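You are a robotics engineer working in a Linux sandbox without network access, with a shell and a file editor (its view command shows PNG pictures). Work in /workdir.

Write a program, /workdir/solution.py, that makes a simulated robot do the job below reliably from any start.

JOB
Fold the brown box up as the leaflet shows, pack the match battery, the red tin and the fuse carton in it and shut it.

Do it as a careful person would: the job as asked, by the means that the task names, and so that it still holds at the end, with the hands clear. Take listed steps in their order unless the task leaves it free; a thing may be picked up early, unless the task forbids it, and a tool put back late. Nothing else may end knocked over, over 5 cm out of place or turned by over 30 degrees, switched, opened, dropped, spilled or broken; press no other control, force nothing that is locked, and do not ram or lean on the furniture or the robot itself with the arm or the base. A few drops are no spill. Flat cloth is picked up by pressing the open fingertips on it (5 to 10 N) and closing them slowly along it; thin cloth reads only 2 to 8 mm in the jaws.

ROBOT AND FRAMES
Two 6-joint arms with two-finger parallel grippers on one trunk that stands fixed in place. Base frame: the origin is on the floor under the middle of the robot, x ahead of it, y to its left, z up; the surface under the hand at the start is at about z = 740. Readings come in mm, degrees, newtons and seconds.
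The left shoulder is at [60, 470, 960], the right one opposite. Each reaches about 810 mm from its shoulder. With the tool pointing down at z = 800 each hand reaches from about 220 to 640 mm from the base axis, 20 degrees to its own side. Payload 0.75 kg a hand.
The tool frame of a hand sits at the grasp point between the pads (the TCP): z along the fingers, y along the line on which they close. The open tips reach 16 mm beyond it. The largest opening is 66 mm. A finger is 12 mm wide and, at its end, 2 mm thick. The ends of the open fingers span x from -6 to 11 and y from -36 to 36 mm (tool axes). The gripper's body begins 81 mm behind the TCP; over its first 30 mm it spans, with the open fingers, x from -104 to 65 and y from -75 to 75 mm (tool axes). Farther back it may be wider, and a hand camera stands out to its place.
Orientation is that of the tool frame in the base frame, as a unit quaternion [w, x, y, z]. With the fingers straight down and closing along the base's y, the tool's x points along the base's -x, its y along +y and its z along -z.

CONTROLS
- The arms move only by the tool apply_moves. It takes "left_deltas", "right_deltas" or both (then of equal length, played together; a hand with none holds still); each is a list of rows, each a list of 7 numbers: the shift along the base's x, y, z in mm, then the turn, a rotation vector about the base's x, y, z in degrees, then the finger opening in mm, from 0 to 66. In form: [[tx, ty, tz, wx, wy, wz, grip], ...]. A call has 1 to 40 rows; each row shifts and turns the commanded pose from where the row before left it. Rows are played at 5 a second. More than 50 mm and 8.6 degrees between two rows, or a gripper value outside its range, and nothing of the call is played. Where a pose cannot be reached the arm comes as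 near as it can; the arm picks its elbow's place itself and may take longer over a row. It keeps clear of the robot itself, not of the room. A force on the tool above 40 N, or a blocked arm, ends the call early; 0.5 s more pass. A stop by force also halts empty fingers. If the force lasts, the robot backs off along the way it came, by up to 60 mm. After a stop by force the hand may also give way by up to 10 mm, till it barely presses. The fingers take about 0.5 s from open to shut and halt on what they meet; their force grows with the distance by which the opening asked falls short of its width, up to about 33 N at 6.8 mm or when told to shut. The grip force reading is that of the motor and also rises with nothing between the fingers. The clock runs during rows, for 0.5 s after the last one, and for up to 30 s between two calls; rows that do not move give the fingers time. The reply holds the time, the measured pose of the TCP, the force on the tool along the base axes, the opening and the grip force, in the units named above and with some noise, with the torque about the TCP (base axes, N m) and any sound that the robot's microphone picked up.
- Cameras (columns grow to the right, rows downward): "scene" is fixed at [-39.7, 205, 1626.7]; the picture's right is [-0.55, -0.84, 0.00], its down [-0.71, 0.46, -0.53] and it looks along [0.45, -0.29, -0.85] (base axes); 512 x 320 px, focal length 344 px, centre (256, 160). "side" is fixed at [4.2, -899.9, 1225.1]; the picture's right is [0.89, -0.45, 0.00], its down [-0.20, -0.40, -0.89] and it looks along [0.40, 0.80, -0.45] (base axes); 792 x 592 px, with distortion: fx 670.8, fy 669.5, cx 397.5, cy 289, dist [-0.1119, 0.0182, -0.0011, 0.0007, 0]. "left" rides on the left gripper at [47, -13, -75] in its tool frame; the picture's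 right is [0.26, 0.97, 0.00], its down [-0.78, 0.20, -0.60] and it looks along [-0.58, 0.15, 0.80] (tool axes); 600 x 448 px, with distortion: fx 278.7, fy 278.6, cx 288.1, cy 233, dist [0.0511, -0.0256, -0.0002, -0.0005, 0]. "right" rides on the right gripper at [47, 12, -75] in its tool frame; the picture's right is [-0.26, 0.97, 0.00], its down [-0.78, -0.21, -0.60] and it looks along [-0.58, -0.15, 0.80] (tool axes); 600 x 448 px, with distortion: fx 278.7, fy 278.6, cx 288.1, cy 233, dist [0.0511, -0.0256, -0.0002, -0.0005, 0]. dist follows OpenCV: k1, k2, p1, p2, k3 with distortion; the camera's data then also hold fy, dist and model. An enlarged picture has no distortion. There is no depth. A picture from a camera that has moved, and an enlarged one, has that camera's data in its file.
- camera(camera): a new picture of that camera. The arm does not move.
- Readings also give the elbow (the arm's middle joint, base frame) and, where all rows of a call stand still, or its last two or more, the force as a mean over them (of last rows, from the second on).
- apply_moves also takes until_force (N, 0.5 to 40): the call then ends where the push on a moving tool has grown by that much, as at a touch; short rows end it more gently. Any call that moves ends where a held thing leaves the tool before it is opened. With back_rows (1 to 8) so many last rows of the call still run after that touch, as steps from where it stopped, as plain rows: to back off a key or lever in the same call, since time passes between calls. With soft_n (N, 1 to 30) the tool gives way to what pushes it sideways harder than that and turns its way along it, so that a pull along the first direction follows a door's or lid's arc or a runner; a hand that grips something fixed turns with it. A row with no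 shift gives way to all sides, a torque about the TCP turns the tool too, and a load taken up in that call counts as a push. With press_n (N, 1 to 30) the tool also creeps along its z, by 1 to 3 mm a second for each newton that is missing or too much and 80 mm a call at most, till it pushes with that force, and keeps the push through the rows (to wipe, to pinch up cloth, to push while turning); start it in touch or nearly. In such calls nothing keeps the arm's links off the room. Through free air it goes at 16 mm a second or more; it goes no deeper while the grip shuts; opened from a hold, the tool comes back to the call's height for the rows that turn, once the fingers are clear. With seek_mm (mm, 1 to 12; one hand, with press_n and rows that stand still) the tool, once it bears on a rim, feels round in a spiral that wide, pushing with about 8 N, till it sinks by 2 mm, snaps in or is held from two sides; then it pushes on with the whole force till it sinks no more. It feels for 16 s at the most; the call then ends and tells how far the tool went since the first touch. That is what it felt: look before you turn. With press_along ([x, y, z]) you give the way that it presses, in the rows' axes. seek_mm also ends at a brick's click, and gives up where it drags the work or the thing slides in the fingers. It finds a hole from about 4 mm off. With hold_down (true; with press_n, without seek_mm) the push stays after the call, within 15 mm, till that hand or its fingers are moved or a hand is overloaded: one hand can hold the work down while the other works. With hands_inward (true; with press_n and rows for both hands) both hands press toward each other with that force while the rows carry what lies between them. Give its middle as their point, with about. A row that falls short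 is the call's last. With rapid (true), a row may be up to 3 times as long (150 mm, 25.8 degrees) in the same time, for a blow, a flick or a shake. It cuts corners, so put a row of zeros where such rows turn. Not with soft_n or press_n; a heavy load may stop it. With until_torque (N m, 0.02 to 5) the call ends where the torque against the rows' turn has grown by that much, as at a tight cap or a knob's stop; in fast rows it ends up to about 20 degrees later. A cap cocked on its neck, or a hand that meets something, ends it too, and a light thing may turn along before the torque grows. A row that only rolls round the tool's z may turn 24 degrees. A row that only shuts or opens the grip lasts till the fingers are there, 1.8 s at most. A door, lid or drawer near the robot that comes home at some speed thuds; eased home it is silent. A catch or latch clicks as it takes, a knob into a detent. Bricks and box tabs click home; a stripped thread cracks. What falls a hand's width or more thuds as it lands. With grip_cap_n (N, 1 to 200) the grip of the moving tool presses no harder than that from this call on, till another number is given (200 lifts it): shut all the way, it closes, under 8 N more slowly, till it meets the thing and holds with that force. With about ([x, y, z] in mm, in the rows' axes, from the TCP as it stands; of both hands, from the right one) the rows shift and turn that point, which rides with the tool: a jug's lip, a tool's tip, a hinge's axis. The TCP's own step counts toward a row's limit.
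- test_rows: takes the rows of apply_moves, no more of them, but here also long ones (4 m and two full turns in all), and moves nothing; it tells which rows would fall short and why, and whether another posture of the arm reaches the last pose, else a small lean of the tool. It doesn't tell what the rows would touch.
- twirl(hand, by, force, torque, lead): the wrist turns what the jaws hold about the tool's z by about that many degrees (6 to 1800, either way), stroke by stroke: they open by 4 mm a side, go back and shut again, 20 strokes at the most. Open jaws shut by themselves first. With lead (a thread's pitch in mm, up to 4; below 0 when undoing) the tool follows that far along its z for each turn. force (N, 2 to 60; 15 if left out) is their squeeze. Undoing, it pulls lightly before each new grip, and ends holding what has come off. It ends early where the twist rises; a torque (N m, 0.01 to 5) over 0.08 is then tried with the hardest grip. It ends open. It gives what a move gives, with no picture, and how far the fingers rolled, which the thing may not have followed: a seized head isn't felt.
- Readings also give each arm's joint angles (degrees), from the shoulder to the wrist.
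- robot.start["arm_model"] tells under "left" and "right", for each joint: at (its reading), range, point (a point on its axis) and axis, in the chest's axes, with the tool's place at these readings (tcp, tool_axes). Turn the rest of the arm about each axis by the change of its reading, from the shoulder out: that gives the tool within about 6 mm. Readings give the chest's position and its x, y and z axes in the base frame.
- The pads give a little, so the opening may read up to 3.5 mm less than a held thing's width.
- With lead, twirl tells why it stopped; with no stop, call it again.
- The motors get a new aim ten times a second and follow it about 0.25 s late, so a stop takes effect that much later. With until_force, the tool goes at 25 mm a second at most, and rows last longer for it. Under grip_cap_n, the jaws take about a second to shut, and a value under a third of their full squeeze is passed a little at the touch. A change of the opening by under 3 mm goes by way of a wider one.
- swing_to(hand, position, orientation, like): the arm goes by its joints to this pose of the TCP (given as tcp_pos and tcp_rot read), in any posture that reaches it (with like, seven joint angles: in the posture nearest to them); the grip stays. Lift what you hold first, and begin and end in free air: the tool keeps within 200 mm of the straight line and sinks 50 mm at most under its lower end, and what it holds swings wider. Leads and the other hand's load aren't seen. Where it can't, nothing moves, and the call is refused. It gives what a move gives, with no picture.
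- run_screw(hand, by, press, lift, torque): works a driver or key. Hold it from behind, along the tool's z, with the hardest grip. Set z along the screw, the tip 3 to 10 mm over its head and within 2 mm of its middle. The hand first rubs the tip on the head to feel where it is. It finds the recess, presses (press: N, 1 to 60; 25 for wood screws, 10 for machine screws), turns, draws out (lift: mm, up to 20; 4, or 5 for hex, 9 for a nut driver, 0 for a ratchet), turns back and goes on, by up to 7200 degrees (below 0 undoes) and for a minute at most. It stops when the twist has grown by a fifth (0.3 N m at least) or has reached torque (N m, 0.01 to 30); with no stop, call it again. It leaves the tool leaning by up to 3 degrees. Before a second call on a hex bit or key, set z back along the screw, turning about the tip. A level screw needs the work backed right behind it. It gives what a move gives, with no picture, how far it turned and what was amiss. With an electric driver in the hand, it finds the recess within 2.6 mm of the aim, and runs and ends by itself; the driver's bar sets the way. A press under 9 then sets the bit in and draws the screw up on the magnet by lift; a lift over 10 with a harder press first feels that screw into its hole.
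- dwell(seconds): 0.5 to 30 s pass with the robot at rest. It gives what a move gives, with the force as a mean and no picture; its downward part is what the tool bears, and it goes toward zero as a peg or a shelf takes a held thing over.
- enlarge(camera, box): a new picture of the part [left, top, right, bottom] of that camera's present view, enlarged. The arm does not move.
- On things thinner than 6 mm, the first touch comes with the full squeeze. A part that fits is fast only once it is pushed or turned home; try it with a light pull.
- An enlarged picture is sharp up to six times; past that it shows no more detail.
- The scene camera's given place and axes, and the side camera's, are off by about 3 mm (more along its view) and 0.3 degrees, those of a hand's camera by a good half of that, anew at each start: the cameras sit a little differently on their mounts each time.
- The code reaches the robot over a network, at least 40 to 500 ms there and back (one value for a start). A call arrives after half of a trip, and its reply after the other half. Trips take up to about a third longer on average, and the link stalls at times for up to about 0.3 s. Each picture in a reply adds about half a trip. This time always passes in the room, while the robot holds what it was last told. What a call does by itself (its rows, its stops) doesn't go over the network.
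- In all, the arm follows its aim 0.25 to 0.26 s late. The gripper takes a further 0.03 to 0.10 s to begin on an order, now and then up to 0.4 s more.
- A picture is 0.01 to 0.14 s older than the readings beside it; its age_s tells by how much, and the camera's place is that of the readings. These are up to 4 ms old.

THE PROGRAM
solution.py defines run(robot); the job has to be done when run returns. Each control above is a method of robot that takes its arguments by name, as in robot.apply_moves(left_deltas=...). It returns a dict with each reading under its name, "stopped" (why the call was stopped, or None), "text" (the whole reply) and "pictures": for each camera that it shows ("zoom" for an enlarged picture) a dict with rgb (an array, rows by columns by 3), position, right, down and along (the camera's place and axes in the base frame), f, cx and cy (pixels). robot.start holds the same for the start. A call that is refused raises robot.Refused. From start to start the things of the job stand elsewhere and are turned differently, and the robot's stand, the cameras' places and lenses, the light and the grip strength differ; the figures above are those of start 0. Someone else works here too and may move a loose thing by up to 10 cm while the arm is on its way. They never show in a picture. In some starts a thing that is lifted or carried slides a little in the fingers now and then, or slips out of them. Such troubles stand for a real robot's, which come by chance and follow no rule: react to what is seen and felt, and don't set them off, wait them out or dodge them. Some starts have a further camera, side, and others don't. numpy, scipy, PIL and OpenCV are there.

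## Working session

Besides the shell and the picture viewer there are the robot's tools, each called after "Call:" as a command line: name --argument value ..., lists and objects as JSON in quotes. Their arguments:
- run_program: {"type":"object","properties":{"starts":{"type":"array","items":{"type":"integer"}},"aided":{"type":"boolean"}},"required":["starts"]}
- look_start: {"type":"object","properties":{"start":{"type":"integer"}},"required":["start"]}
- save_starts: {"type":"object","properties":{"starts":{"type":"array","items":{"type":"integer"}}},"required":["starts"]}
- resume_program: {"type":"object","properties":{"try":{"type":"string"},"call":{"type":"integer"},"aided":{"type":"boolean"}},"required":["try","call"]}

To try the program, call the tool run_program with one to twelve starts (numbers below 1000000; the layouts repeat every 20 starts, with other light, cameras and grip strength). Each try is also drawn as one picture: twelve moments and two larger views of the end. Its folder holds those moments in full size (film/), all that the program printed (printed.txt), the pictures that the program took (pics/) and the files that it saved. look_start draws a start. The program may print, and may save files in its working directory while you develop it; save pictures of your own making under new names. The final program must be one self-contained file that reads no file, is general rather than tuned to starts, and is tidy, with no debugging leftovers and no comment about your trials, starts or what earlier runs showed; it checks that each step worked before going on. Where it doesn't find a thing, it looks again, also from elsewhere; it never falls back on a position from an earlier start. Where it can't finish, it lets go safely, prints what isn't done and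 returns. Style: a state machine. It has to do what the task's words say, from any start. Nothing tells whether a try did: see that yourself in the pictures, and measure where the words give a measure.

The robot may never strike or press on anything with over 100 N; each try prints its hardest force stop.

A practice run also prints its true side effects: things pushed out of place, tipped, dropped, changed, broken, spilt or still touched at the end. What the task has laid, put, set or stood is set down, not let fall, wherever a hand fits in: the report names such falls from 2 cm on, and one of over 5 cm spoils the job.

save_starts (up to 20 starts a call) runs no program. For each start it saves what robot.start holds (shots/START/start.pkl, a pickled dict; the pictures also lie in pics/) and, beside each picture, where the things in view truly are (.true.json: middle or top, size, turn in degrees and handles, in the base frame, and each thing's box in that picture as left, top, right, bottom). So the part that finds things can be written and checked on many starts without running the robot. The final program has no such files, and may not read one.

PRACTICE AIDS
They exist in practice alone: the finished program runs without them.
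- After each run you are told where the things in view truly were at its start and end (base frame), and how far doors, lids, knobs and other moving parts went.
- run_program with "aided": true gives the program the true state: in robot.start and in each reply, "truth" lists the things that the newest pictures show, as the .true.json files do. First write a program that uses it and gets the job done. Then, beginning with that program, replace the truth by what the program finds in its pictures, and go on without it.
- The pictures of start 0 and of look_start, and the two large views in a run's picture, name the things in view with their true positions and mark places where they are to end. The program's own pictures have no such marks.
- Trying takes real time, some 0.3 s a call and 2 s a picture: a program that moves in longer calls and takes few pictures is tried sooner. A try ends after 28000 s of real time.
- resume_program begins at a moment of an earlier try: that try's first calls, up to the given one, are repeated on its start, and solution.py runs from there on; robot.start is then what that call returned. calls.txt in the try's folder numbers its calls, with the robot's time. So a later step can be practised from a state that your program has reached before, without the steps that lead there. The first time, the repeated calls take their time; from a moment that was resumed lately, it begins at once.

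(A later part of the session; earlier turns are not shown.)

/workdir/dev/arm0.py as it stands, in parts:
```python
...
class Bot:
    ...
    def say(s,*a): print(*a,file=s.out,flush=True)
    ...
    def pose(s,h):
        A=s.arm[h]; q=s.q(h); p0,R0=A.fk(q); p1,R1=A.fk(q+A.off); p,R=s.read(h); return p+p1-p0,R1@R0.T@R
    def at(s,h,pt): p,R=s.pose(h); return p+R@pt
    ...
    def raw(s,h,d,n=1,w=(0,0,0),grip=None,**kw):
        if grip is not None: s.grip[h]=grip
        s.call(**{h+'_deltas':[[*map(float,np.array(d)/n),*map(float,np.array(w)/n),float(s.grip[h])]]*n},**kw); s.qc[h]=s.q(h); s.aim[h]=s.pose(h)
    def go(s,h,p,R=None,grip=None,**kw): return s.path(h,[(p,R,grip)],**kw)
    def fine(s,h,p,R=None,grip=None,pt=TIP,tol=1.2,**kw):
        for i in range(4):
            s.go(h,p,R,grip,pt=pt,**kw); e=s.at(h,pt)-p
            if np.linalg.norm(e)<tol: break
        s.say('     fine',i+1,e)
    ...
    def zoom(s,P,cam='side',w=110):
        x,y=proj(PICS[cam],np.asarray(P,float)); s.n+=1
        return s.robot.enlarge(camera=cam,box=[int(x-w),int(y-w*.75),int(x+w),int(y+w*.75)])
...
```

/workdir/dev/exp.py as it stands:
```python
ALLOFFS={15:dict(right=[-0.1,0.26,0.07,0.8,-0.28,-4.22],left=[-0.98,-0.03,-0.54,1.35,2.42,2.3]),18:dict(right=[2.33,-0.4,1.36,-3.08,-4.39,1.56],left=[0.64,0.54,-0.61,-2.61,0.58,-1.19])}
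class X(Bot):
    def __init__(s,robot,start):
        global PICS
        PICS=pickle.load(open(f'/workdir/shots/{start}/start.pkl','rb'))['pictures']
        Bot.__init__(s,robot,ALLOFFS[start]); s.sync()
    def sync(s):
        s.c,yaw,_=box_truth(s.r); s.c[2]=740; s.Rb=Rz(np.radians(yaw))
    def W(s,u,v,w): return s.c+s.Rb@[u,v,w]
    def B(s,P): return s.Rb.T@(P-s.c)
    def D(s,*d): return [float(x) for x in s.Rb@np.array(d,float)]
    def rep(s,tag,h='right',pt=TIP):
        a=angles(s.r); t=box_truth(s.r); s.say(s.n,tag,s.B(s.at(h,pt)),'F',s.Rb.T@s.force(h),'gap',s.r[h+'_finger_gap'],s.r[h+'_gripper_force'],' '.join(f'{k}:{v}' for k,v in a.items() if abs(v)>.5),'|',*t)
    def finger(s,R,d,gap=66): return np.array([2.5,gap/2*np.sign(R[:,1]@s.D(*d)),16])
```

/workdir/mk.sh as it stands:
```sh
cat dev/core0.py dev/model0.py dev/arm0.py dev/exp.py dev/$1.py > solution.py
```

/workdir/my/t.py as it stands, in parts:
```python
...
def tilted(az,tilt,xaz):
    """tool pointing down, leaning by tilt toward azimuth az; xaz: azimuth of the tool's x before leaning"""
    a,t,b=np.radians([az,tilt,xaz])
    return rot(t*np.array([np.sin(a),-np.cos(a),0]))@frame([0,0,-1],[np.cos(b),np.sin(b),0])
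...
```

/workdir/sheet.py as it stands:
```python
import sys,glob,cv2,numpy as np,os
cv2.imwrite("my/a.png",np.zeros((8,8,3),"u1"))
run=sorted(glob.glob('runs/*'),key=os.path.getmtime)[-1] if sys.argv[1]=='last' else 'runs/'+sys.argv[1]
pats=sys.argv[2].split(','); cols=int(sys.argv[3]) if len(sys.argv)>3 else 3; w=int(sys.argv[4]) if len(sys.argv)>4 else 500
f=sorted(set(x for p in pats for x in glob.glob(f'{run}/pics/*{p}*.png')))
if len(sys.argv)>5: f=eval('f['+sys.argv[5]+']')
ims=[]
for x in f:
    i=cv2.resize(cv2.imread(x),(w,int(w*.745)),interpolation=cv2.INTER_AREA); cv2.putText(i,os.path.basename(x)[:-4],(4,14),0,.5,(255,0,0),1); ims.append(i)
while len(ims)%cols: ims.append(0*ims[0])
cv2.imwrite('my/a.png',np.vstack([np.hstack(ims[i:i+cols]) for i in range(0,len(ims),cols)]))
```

```bash
cd /workdir; cat $(ls -dt runs/*|head -1)/dbg.txt; python3 sheet.py last zoom 4 400
```

```text
     fine 3 [-0.2 -0.5 -0.5]
6 L hold [ -5.1 -28.2   5.8] F [-5.3 10.1 23.4] gap 66.1 0.1  | [319. -13. 741.] -6.0 0
     fine 3 [-0.1  1.1  0.2]
11 R touch [   1.3 -357.6    2.4] F [-3.2 -0.1  3.7] gap 66.1 0.0  | [319. -14. 741.] -6.0 0
12 wedge [   2.5 -356.5   -0.1] F [ -7.3 -15.5  13.4] gap 65.0 0.0  | [319. -14. 741.] -6.0 0
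13 wedge [   5.2 -343.8    0.5] F [-0.3 -2.9  0.8] gap 66.1 0.1  | [319. -14. 741.] -6.0 0
14 wedge [   5.9 -343.5    0. ] F [ -3.7 -18.   10.1] gap 65.7 0.0  | [319. -14. 741.] -6.0 0
15 wedge [   8.2 -342.5    0.3] F [ -6.5 -26.8  10.8] gap 65.8 0.2  | [320. -13. 741.] -5.0 0
17 up [  12.6 -340.7    3.8] F [ -0.1 -18.9  -6.2] gap 65.8 0.7 lid:0.8 | [322. -12. 741.] -5.0 0
18 up [  15.1 -339.8   10.3] F [  2.8 -18.4  -5.5] gap 65.8 0.1 lid:2.6 | [323. -11. 741.] -5.0 0
19 up [  17.6 -338.1   18.1] F [  2.6 -19.4  -5.2] gap 65.8 0.4 flap:4.9 lid:3.9 | [324. -10. 741.] -4.0 0
21 off [ -10.6 -360.9   43.9] F [ 4.4 -0.5 -6.3] gap 65.8 0.1 flap:0.8 | [324. -11. 741.] -5.0 0
     fine 4 [-1.2  0.4 -0.5]
28 R touch [  -4.2 -357.7   -0.4] F [-3.5 -2.8 10.4] gap 65.7 0.2 flap:0.8 | [324. -11. 741.] -5.0 0
29 wedge [  -4.1 -357.5   -0.6] F [-0.3 -8.   6.3] gap 65.8 0.0 flap:0.8 | [324. -11. 741.] -5.0 0
30 wedge [  -8.1 -344.8    0.3] F [-2.6 -0.8 -0.2] gap 65.8 0.0 flap:0.8 | [324. -12. 741.] -5.0 0
31 wedge [  -6.7 -343.8   -0.6] F [ -7.  -11.7  14.6] gap 65.8 0.2  | [325. -12. 741.] -5.0 0
32 wedge [  -5.9 -343.3   -0.3] F [ -4.  -17.8  10.8] gap 65.8 0.1  | [325. -12. 741.] -5.0 0
34 up [  -5.6 -343.     1.8] F [ -0.6 -15.9  -5.9] gap 65.9 0.4  | [325. -11. 741.] -5.0 0
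35 up [  -5.1 -342.7    8.2] F [ -0.5 -16.1  -5.5] gap 65.9 0.1 lid:1.9 | [325. -11. 741.] -5.0 0
36 up [  -5.  -342.2   14. ] F [ -1.  -18.6  -5.6] gap 65.9 0.2 lid:3.5 | [325. -11. 741.] -5.0 0
38 off [  -1.2 -358.1   47.5] F [ 5.   2.  -4.5] gap 65.8 0.0  | [325. -11. 741.] -5.0 0
     fine 4 [-0.1  1.5 -0.4]
47 press [ 97.6 -31.7   0.7] F [-3.  -4.8 22.8] gap 65.8 0.3  | [324.  -5. 741.] -4.0 0
47 outer [163.6 -30.8  -0. ] F [-3.  -4.8 22.8] gap 65.8 0.3  | [324.  -5. 741.] -4.0 0
48 close [ 96.5 -28.1   0.8] F [-8.5 -9.1 21.2] gap 55.2 9.6  | [328.  -2. 741.] -4.0 0
50 roll [100.2 -24.9   0.3] F [-3.6 -2.2 23. ] gap 40.9 1.6  | [333.   0. 741.] -4.0 0
51 roll [105.  -22.1  -0.6] F [-2.8  0.7 22.8] gap 23.5 0.9 front:0.6 | [339.   2. 741.] -4.0 0
52 roll [111.5 -20.   -2.3] F [-3.2  1.8 19.6] gap 0.1 8.9  | [349.   3. 741.] -3.0 0
54 roll [124.3 -18.8   0.7] F [-3.6  0.6 21.5] gap 0.1 9.1  | [351.   3. 741.] -3.0 0
55 roll [125.  -18.6   0.8] F [-4.4  1.7 23.1] gap 0.1 9.5  | [352.   3. 741.] -3.0 0
   >> right hand out of reach, approached as far as the arm can: row 2 (row 2: joint 6 at its end (1 is at the shoulder); short by 0.0 mm and 1.0 degrees)
56 roll [125.8 -18.1   0.7] F [-5.4  0.5 24. ] gap 0.1 9.1  | [352.   4. 741.] -3.0 0
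58 open [150.4 -21.4  16.9] F [ 5.4  2.9 25.5] gap 63.7 0.1 front:0.9 | [348.   2. 741.] -3.0 0
59 up [127.8 -40.5  31.3] F [ 5.3  6.4 -3.8] gap 65.9 0.1  | [330. -10. 741.] -4.0 0
```

View /workdir/my/a.png

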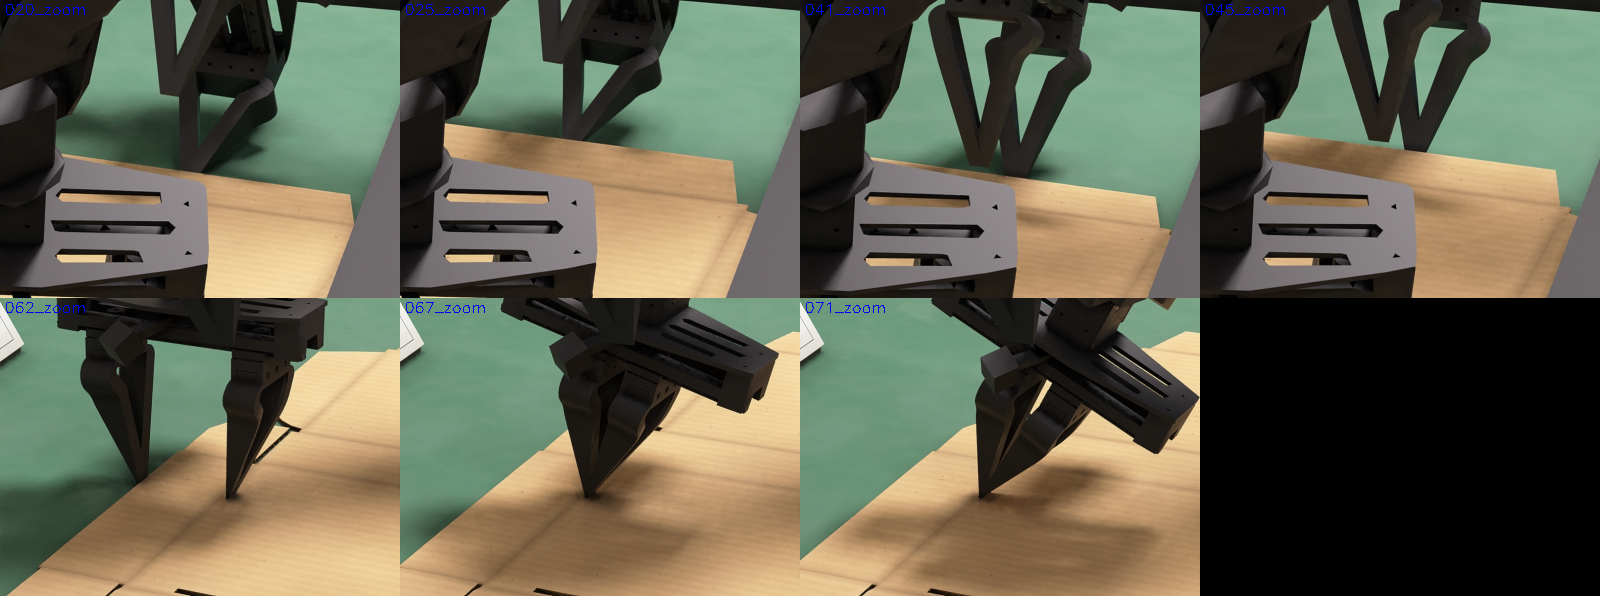

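```bash
cd /workdir; cat > dev/e5.py <<'EOF'
def run(robot):
    b=X(robot,15); W=b.W; DN=[0,0,-1]
    b.go('left',[300,330,950],tilted(0,0,180)); b.sync()
    R=b.Rb@tilted(180,5,90); FI=b.finger(R,(-1,0,0)); FO=b.finger(R,(1,0,0))
    b.go('right',W(90,-40,100),R,pt=FI); b.fine('right',W(90,-40,11),pt=FI)
    b.raw('right',[0,0,0],12,press_n=25); b.rep('press',pt=FI); b.rep('outer',pt=FO)
    b.raw('right',[0,0,0],8,grip=0,grip_cap_n=14,press_n=25); 
    def rep(t):
        b.sync(); g=b.r['right_finger_gap']; b.rep(t,pt=b.finger(R,(-1,0,0),g)); b.say('      outer',b.B(b.at('right',b.finger(R,(1,0,0),g))))
    rep('close'); b.zoom(W(130,-40,20),w=60)
    for i in range(8):
        g=b.r['right_finger_gap']; FI=b.finger(R,(-1,0,0),g); ab=b.pose('right')[1]@FI
        b.raw('right',[0,0,0],3,w=b.D(0,-4,0),about=[float(x) for x in ab],press_n=25,press_along=DN); rep('roll')
        if i in(1,4): b.zoom(W(130,-40,20),w=60)
        if b.r['right_finger_gap']<10: break
    b.zoom(W(130,-40,20),w=60)
    b.raw('right',[0,0,0],5,grip=66); rep('open')
    b.raw('right',[0,0,70],4); rep('up')
EOF
sh mk.sh e5
```

```text
(no output)
```

Call:
run_program --starts '[15]' --aided true

```text
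start 15: the program ran to its end; ended at 25 s after 13 calls; force stops 0; side effects: none; picture: runs/010_start15/film.png
truly, at the start (base frame, mm): brown box middle [316.0, -6.0, 741.0], turned 174.0 degrees; match battery middle [346.0, 224.0, 749.0], turned -81.0 degrees; brown box inside top [316.0, -8.0, 743.0], turned 174.0 degrees; red tin middle [516.0, 372.0, 751.0], turned 127.0 degrees; fuse carton middle [517.0, 255.0, 750.0], turned 170.0 degrees; brown box right side middle [189.0, 7.0, 741.0], turned to 0.0 degrees (shut 90.0, open 0.0); brown box front wall middle [327.0, 106.0, 741.0], turned to -0.0 degrees (shut 90.0, open 0.0); brown box back wall middle [304.0, -118.0, 741.0], turned to -0.0 degrees (shut 90.0, open 0.0); brown box wall top middle [330.0, 134.0, 741.0], turned to -0.0 degrees (shut 90.0, open 0.0); brown box right front ear middle [201.0, 119.0, 741.0], turned to -0.0 degrees (shut 90.0, open 0.0); brown box right back ear middle [178.0, -104.0, 741.0], turned to 0.0 degrees (shut 90.0, open 0.0); brown box left side middle [442.0, -19.0, 741.0], turned to 0.0 degrees (shut 90.0, open 0.0); brown box inner wall middle [333.0, 163.0, 741.0], turned to -0.0 degrees (shut 90.0, open 0.0); brown box left front ear middle [453.0, 93.0, 741.0], turned to -0.0 degrees (shut 90.0, open 0.0); brown box left back ear middle [431.0, -130.0, 741.0], turned to 0.0 degrees (shut 90.0, open 0.0); brown box lid middle [294.0, -224.0, 741.0], turned to 0.0 degrees (shut 90.0, open 0.0)
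truly, at the end (base frame, mm): brown box middle [303.0, -4.0, 741.0], turned 173.0 degrees; match battery middle [347.0, 225.0, 749.0], turned -83.0 degrees; brown box inside top [303.0, -6.0, 743.0], turned 173.0 degrees; red tin middle [516.0, 372.0, 751.0], turned 127.0 degrees; fuse carton middle [517.0, 255.0, 750.0], turned 170.0 degrees; brown box left side middle [429.0, -19.0, 742.0], turned to 0.0 degrees (shut 90.0, open 0.0); brown box left back ear middle [416.0, -130.0, 742.0], turned to 1.0 degrees (shut 90.0, open 0.0); brown box back wall middle [290.0, -116.0, 742.0], turned to 0.0 degrees (shut 90.0, open 0.0); brown box left front ear middle [442.0, 93.0, 742.0], turned to 0.6 degrees (shut 90.0, open 0.0); brown box left lid wing middle [393.0, -239.0, 742.0], turned to 0.1 degrees (shut 90.0, open 0.0); brown box front wall middle [316.0, 107.0, 742.0], turned to 0.0 degrees (shut 90.0, open 0.0); brown box lid middle [278.0, -222.0, 742.0], turned to -0.0 degrees (shut 90.0, open 0.0); brown box wall top middle [320.0, 136.0, 742.0], turned to -0.0 degrees (shut 90.0, open 0.0); brown box inner wall middle [323.0, 164.0, 742.0], turned to -0.0 degrees (shut 90.0, open 0.0); brown box right side middle [177.0, 10.0, 742.0], turned to 0.0 degrees (shut 90.0, open 0.0); brown box right back ear middle [164.0, -101.0, 742.0], turned to 0.1 degrees (shut 90.0, open 0.0)
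truly, parts that move: brown box right side turns from 90 (shut) to 0 (open) degrees: 0 at the start, 0 to 0 on the way, 0 at the end; brown box front wall turns from 90 (shut) to 0 (open) degrees: -0 at the start, -0 to 0.4 on the way, 0 at the end; brown box back wall turns from 90 (shut) to 0 (open) degrees: -0 at the start, -0 to 0.1 on the way, 0 at the end; brown box wall top turns from 90 (shut) to 0 (open) degrees: -0 at the start, -0 to -0 on the way, -0 at the end; brown box right front ear turns from 90 (shut) to 0 (open) degrees: -0 at the start, -0 to -0 on the way, -0 at the end; brown box right back ear turns from 90 (shut) to 0 (open) degrees: 0 at the start, 0 to 0.1 on the way, 0.1 at the end; brown box left side turns from 90 (shut) to 0 (open) degrees: 0 at the start, 0 to 0 on the way, 0 at the end; brown box inner wall turns from 90 (shut) to 0 (open) degrees: -0 at the start, -0 to -0 on the way, -0 at the end
```

```bash
cd /workdir; cat $(ls -dt runs/*|head -1)/dbg.txt; python3 sheet.py last zoom 4 400
```

```text
     fine 2 [ 0.8 -0.1 -0.5]
5 press [ 92.3 -37.    3.1] F [-12.4 -15.7  27.1] gap 63.7 0.0  | [316.  -6. 741.] -6.0 0
5 outer [158.  -40.   -2.4] F [-12.4 -15.7  27.1] gap 63.7 0.0  | [316.  -6. 741.] -6.0 0
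6 close [112.6 -37.7   0.6] F [-2.4 -6.2 18.5] gap 37.9 11.2  | [320.  -7. 741.] -6.0 0
      outer [150.4 -38.6  -2. ]
8 roll [112.3 -39.    0.6] F [-0.3 -2.5 26.3] gap 29.0 2.4 bear+:0.9 | [323.  -3. 741.] -5.0 0
      outer [141.3 -39.4   0.8]
9 roll [112.8 -38.5   0.8] F [-5.7 -4.9 22.8] gap 0.2 9.3 bear+:1.0 | [330.   2. 741.] -5.0 0
      outer [113.  -38.5   0.8]
12 open [112.6 -38.4   0.8] F [ 2.8 -0.3 21.6] gap 65.0 0.0 bear+:1.0 fear+:0.6 | [316.   1. 741.] -6.0 0
      outer [177.2 -40.5   7. ]
13 up [103.1 -42.   27.5] F [ 3.7  4.3 -4.1] gap 66.1 0.0 bear+:1.0 fear+:0.6 | [303.  -4. 741.] -7.0 0
      outer [169.1 -41.   30.4]
```

View /workdir/my/a.png

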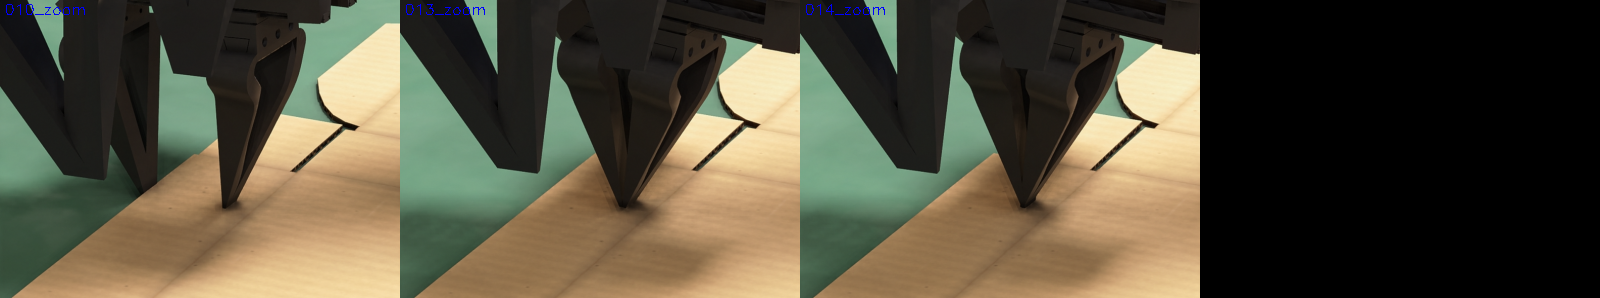

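```bash
cd /workdir; cat > dev/e5.py <<'EOF'
def run(robot):
    b=X(robot,15); W=b.W; DN=[0,0,-1]
    b.go('left',[300,400,1000],tilted(0,0,180)); b.sync()
    R=b.Rb@tilted(180,6,90); FI=b.finger(R,(-1,0,0)); FO=b.finger(R,(1,0,0))
    def rep(t):
        b.sync(); g=b.r['right_finger_gap']; i=b.B(b.at('right',b.finger(R,(-1,0,0),g))); o=b.B(b.at('right',b.finger(R,(1,0,0),g)))
        b.rep(t,pt=b.finger(R,(-1,0,0),g)); b.say('      outer',o,'dz %.2f'%(i[2]-o[2]),'T',(b.Rb.T@b.r['right_torque']).round(2).tolist()); return i[2]-o[2]
    b.go('right',W(160,-40,100),R,pt=FO); b.fine('right',W(160,-40,6),pt=FO)
    b.go('right',W(160,-40,-2.5),pt=FO); rep('down')
    b.go('right',W(147,-40,-2.5),pt=FO); rep('seat')
    def roll(a,n=2,f=25):
        g=b.r['right_finger_gap']; ab=b.pose('right')[1]@b.finger(R,(-1,0,0),g)
        b.raw('right',[0,0,0],n,w=b.D(0,-a,0),about=[float(x) for x in ab],press_n=f,press_along=DN)
    roll(2,8); dz=rep('press')
    for i in range(8):
        if dz<2.4: break
        roll(1.2); dz=rep('level')
    b.raw('right',[0,0,0],8,grip=0,grip_cap_n=16,press_n=28,press_along=DN); 
    rep('close'); b.zoom(W(130,-40,20),w=60)
    for i in range(8):
        roll(4,3,28); rep('roll')
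        if i in(1,4): b.zoom(W(130,-40,20),w=60)
        if b.r['right_finger_gap']<10: break
    b.zoom(W(130,-40,20),w=60)
    b.raw('right',[0,0,0],5,grip=66); rep('open')
    b.raw('right',[0,0,70],4); rep('up')
EOF
sh mk.sh e5
```

```text
(no output)
```

Call:
run_program --starts '[15]' --aided true

```text
start 15: the program ran to its end; ended at 28 s after 17 calls; force stops 0; side effects: none; picture: runs/011_start15/film.png
truly, at the start (base frame, mm): brown box middle [316.0, -6.0, 741.0], turned 174.0 degrees; match battery middle [346.0, 224.0, 749.0], turned -81.0 degrees; brown box inside top [316.0, -8.0, 743.0], turned 174.0 degrees; red tin middle [516.0, 372.0, 751.0], turned 127.0 degrees; fuse carton middle [517.0, 255.0, 750.0], turned 170.0 degrees; brown box right side middle [189.0, 7.0, 741.0], turned to 0.0 degrees (shut 90.0, open 0.0); brown box front wall middle [327.0, 106.0, 741.0], turned to -0.0 degrees (shut 90.0, open 0.0); brown box back wall middle [304.0, -118.0, 741.0], turned to -0.0 degrees (shut 90.0, open 0.0); brown box wall top middle [330.0, 134.0, 741.0], turned to -0.0 degrees (shut 90.0, open 0.0); brown box right front ear middle [201.0, 119.0, 741.0], turned to -0.0 degrees (shut 90.0, open 0.0); brown box right back ear middle [178.0, -104.0, 741.0], turned to 0.0 degrees (shut 90.0, open 0.0); brown box left side middle [442.0, -19.0, 741.0], turned to 0.0 degrees (shut 90.0, open 0.0); brown box inner wall middle [333.0, 163.0, 741.0], turned to -0.0 degrees (shut 90.0, open 0.0); brown box left front ear middle [453.0, 93.0, 741.0], turned to -0.0 degrees (shut 90.0, open 0.0); brown box left back ear middle [431.0, -130.0, 741.0], turned to 0.0 degrees (shut 90.0, open 0.0); brown box lid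 middle [294.0, -224.0, 741.0], turned to 0.0 degrees (shut 90.0, open 0.0)
truly, at the end (base frame, mm): brown box middle [315.0, -6.0, 741.0], turned 176.0 degrees; match battery middle [351.0, 226.0, 749.0], turned -81.0 degrees; brown box inside top [315.0, -7.0, 743.0], turned 176.0 degrees; red tin middle [516.0, 372.0, 751.0], turned 127.0 degrees; fuse carton middle [517.0, 255.0, 750.0], turned 170.0 degrees; brown box left side middle [442.0, -16.0, 742.0], turned to 0.6 degrees (shut 90.0, open 0.0); brown box left back ear middle [433.0, -127.0, 742.0], turned to 0.4 degrees (shut 90.0, open 0.0); brown box back wall middle [306.0, -118.0, 741.0], turned to -0.0 degrees (shut 90.0, open 0.0); brown box left front ear middle [450.0, 97.0, 742.0], turned to 0.5 degrees (shut 90.0, open 0.0); brown box left lid wing middle [414.0, -237.0, 742.0], turned to 0.1 degrees (shut 90.0, open 0.0); brown box front wall middle [324.0, 106.0, 742.0], turned to 0.1 degrees (shut 90.0, open 0.0); brown box lid middle [298.0, -224.0, 741.0], turned to 0.0 degrees (shut 90.0, open 0.0); brown box wall top middle [326.0, 135.0, 742.0], turned to 0.2 degrees (shut 90.0, open 0.0); brown box right side middle [188.0, 4.0, 742.0], turned to 0.1 degrees (shut 90.0, open 0.0); brown box inner wall middle [328.0, 163.0, 742.0], turned to 0.2 degrees (shut 90.0, open 0.0); brown box right back ear middle [180.0, -107.0, 742.0], turned to 0.0 degrees (shut 90.0, open 0.0)
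truly, parts that move: brown box right side turns from 90 (shut) to 0 (open) degrees: 0 at the start, 0 to 0.1 on the way, 0.1 at the end; brown box front wall turns from 90 (shut) to 0 (open) degrees: -0 at the start, -0 to 1 on the way, 0.1 at the end; brown box back wall turns from 90 (shut) to 0 (open) degrees: -0 at the start, -0 to 0.2 on the way, -0 at the end; brown box wall top turns from 90 (shut) to 0 (open) degrees: -0 at the start, -0 to 0.3 on the way, 0.2 at the end; brown box right front ear turns from 90 (shut) to 0 (open) degrees: -0 at the start, -0 to -0 on the way, -0 at the end; brown box right back ear turns from 90 (shut) to 0 (open) degrees: 0 at the start, 0 to 0 on the way, 0 at the end; brown box left side turns from 90 (shut) to 0 (open) degrees: 0 at the start, 0 to 0.6 on the way, 0.6 at the end; brown box inner wall turns from 90 (shut) to 0 (open) degrees: -0 at the start, -0 to 0.2 on the way, 0.2 at the end
```

```bash
cd /workdir; cat $(ls -dt runs/*|head -1)/dbg.txt; python3 sheet.py last zoom 4 400
```

```text
     fine 3 [0.5 0.2 0.3]
6 down [ 96.2 -39.9   4.9] F [-2.  -2.1  4.4] gap 65.6 0.0  | [316.  -6. 741.] -6.0 0
      outer [161.4 -40.   -1.7] dz 6.62 T [-0.13, 0.07, -0.04]
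7 seat [ 91.5 -42.2   3.9] F [10.3 10.7  1.4] gap 66.2 0.0  | [316.  -6. 741.] -6.0 0
      outer [157.4 -42.6  -2. ] dz 5.93 T [-0.09, -0.07, 0.05]
8 press [ 93.6 -38.6   0.8] F [-4.7 -8.8 27.6] gap 64.2 0.1  | [316.  -6. 741.] -6.0 0
      outer [157.6 -42.1  -2.2] dz 2.99 T [-0.44, -0.42, -0.47]
9 level [ 93.9 -38.5   0.8] F [ 1.2 -3.4 22.5] gap 66.0 0.0  | [316.  -5. 741.] -6.0 0
      outer [159.8 -39.2  -1. ] dz 1.84 T [-0.22, 0.98, 0.16]
10 close [ 93.5 -38.7   0.8] F [-1.5 -5.1 21.7] gap 57.4 15.1  | [319.  -3. 741.] -6.0 0
      outer [150.9 -38.9  -0.5] dz 1.36 T [-0.26, 0.78, 0.19]
12 roll [ 93.5 -38.8   0.9] F [-6.9 -9.6 25.6] gap 34.9 0.2 side+:0.6 | [326.   2. 741.] -5.0 0
      outer [128.3 -39.1   2.8] dz -1.84 T [0.05, 0.34, 0.04]
13 roll [ 93.5 -38.1   0.8] F [-4.1 -2.8 24.9] gap 9.1 1.6 side+:0.6 front:1.0 | [333.   4. 741.] -4.0 0
      outer [102.6 -38.3   1.9] dz -1.12 T [-0.21, 0.33, 0.01]
16 open [ 92.4 -38.6   1.2] F [ 8.1  6.2 23.2] gap 64.6 0.0 side+:0.6 front:0.8 | [327.   2. 741.] -4.0 0
      outer [156.1 -43.   10.8] dz -9.56 T [-0.04, 0.82, -0.06]
17 up [ 80.5 -46.4  23.3] F [ 2.4  3.  -4.1] gap 66.1 0.1 side+:0.6 | [315.  -6. 741.] -4.0 0
      outer [146.4 -48.5  29. ] dz -5.65 T [0.15, -0.14, 0.02]
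```

View /workdir/my/a.png

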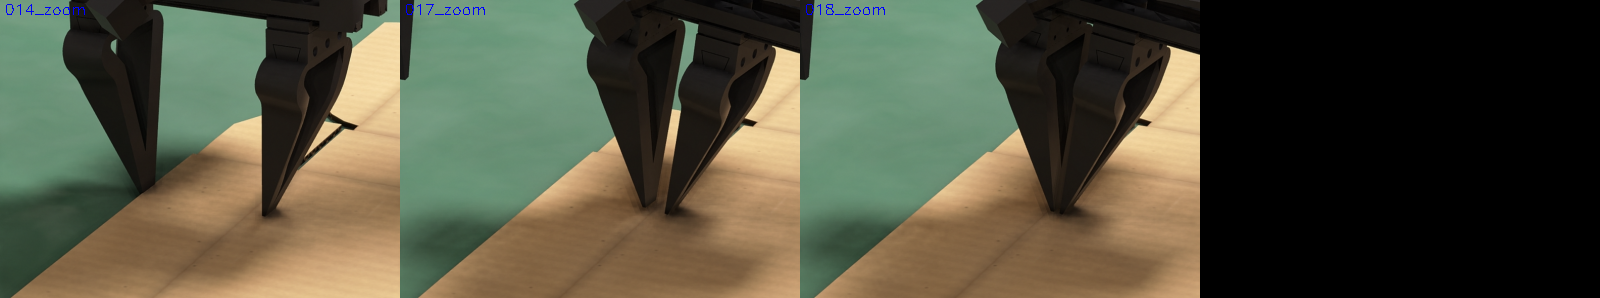

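```bash
cd /workdir && ls && cat mk.sh && cat dev/core0.py dev/model0.py
```

```text
dev
mk.sh
my
pics
runs
sheet.py
shots
solution.py
start0
cat dev/core0.py dev/model0.py dev/arm0.py dev/exp.py dev/$1.py > solution.py
import numpy as np, cv2, pickle, time
from scipy.spatial.transform import Rotation as Rot
np.set_printoptions(precision=1, suppress=True, linewidth=200)
def unit(v):
    v=np.asarray(v,float); return v/np.linalg.norm(v)
def quat(q): return Rot.from_quat([q[1],q[2],q[3],q[0]]).as_matrix()
def rotvec(R): return Rot.from_matrix(R).as_rotvec()
def rot(v): return Rot.from_rotvec(v).as_matrix()
def frame(z,x):
    z=unit(z); x=unit(np.asarray(x,float)-z*np.dot(x,z)); return np.column_stack([x,np.cross(z,x),z])
def tilted(az,tilt,xaz):
    """tool pointing down, leaning by tilt toward azimuth az; xaz: azimuth of the tool's x before leaning"""
    a,t,b=np.radians([az,tilt,xaz])
    return rot(t*np.array([np.sin(a),-np.cos(a),0]))@frame([0,0,-1],[np.cos(b),np.sin(b),0])
def proj(p,P):
    d=P-p['position']; z=d@p['along']; x=d@p['right']/z; y=d@p['down']/z
    if 'dist' in p:
        k1,k2,p1,p2,k3=p['dist']; r=x*x+y*y; g=1+k1*r+k2*r*r+k3*r**3
        x,y=x*g+2*p1*x*y+p2*(r+2*x*x), y*g+p1*(r+2*y*y)+2*p2*x*y
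    return np.stack([p['f']*x+p['cx'],p.get('fy',p['f'])*y+p['cy']],-1)
class Bot:
    def __init__(s,robot):
        s.robot=robot; s.r=robot.start; s.log=[]
        s.cmd={h:s.pose(h) for h in('left','right')}; s.grip={h:min(66,s.r[h+'_finger_gap']) for h in s.cmd}
    def pose(s,h): return np.array(s.r[h+'_tcp_pos']),quat(s.r[h+'_tcp_rot'])
    def go(s,h,p,R=None,grip=None,step=30,**kw):
        p0,R0=s.cmd[h]; R=R0 if R is None else R; p=np.asarray(p,float)
        if grip is not None: s.grip[h]=grip
        w=np.degrees(rotvec(R@R0.T)); n=int(max(1,np.ceil(np.linalg.norm(p-p0)/step),np.ceil(np.linalg.norm(w)/8)))
        row=[*map(float,(p-p0)/n),*map(float,w/n),s.grip[h]]
        s.r=s.robot.apply_moves(**{h+'_deltas':[row]*n},**kw)
        s.cmd[h]=s.pose(h) if s.r['stopped'] else (p,R)
        return s.r
    def shot(s,cam):
        r=s.robot.camera(camera=cam); s.log.append(dict(cam=cam,reading={k:v for k,v in s.r.items() if k not in('pictures','text')},reply=r)); return r
    def save(s):
        pickle.dump(dict(start=s.robot.start,log=s.log),open('log.pkl','wb'))
def mirror(poly): return [(-u,v) for u,v in poly[::-1]]
def both(half): return half+mirror(half)
SIDE=[(101.5,-83),(152,-83),(152,83),(101.5,83)]
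FEAR=[(104.5,83),(150,83),(150,124),(140.3,143.5),(104.5,143.5)]
BEAR=[(104.5,-83),(104.5,-141),(140.3,-141),(150,-121.5),(150,-83)]
WING=[(97,-295),(139.3,-277.5),(139.3,-190.5),(131,-174),(124,-162),(114,-151),(104,-144.5),(97,-143.5)]
PANELS={ # name: parent, pivot, axis, outline
 'base':(None,None,None,both([(101.5,-86.5),(101.5,86.5)])),
 'side+':('base',(101.5,0),(0,-1),SIDE),'side-':('base',(-101.5,0),(0,1),mirror(SIDE)),
 'fear+':('side+',(0,83),(1,0),FEAR),'fear-':('side-',(0,83),(1,0),mirror(FEAR)),
 'bear+':('side+',(0,-83),(-1,0),BEAR),'bear-':('side-',(0,-83),(-1,0),mirror(BEAR)),
 'front':('base',(0,86.5),(1,0),both([(102.5,86.5),(102.5,137.5)])),
 'top':('front',(0,137.5),(1,0),both([(98.5,137.5),(98.5,144.4)])),
 'inner':('top',(0,144.4),(1,0),both([(98.5,144.4),(95.7,194),(73.5,194),(71.5,197.3),(41,197.3),(39,194)])),
 'back':('base',(0,-86.5),(-1,0),both([(101.5,-137.6),(101.5,-86.5)])),
 'lid':('back',(0,-137.6),(-1,0),both([(97,-301),(97,-137.6)])),
 'wing+':('lid',(97,0),(0,-1),WING),'wing-':('lid',(-97,0),(0,1),mirror(WING)),
 'flap':('lid',(0,-301),(-1,0),both([(80,-344),(91.5,-301)])),
}
TRUE={'left side':'side+','right side':'side-','left front ear':'fear+','right front ear':'fear-','left back ear':'bear+','right back ear':'bear-','front wall':'front','wall top':'top','inner wall':'inner','back wall':'back','lid':'lid','left lid wing':'wing+','right lid wing':'wing-','lid flap':'flap'}
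def angles(r):
    return {TRUE[t['name'][10:]]:t['now'] for t in r['truth'] if t['name'][10:] in TRUE}
def box_truth(r):
    T={t['name']:t for t in r['truth']}
    b=T['brown box']; return np.array(b['centre']),(b['yaw']%360)-180,b['tilt']
```

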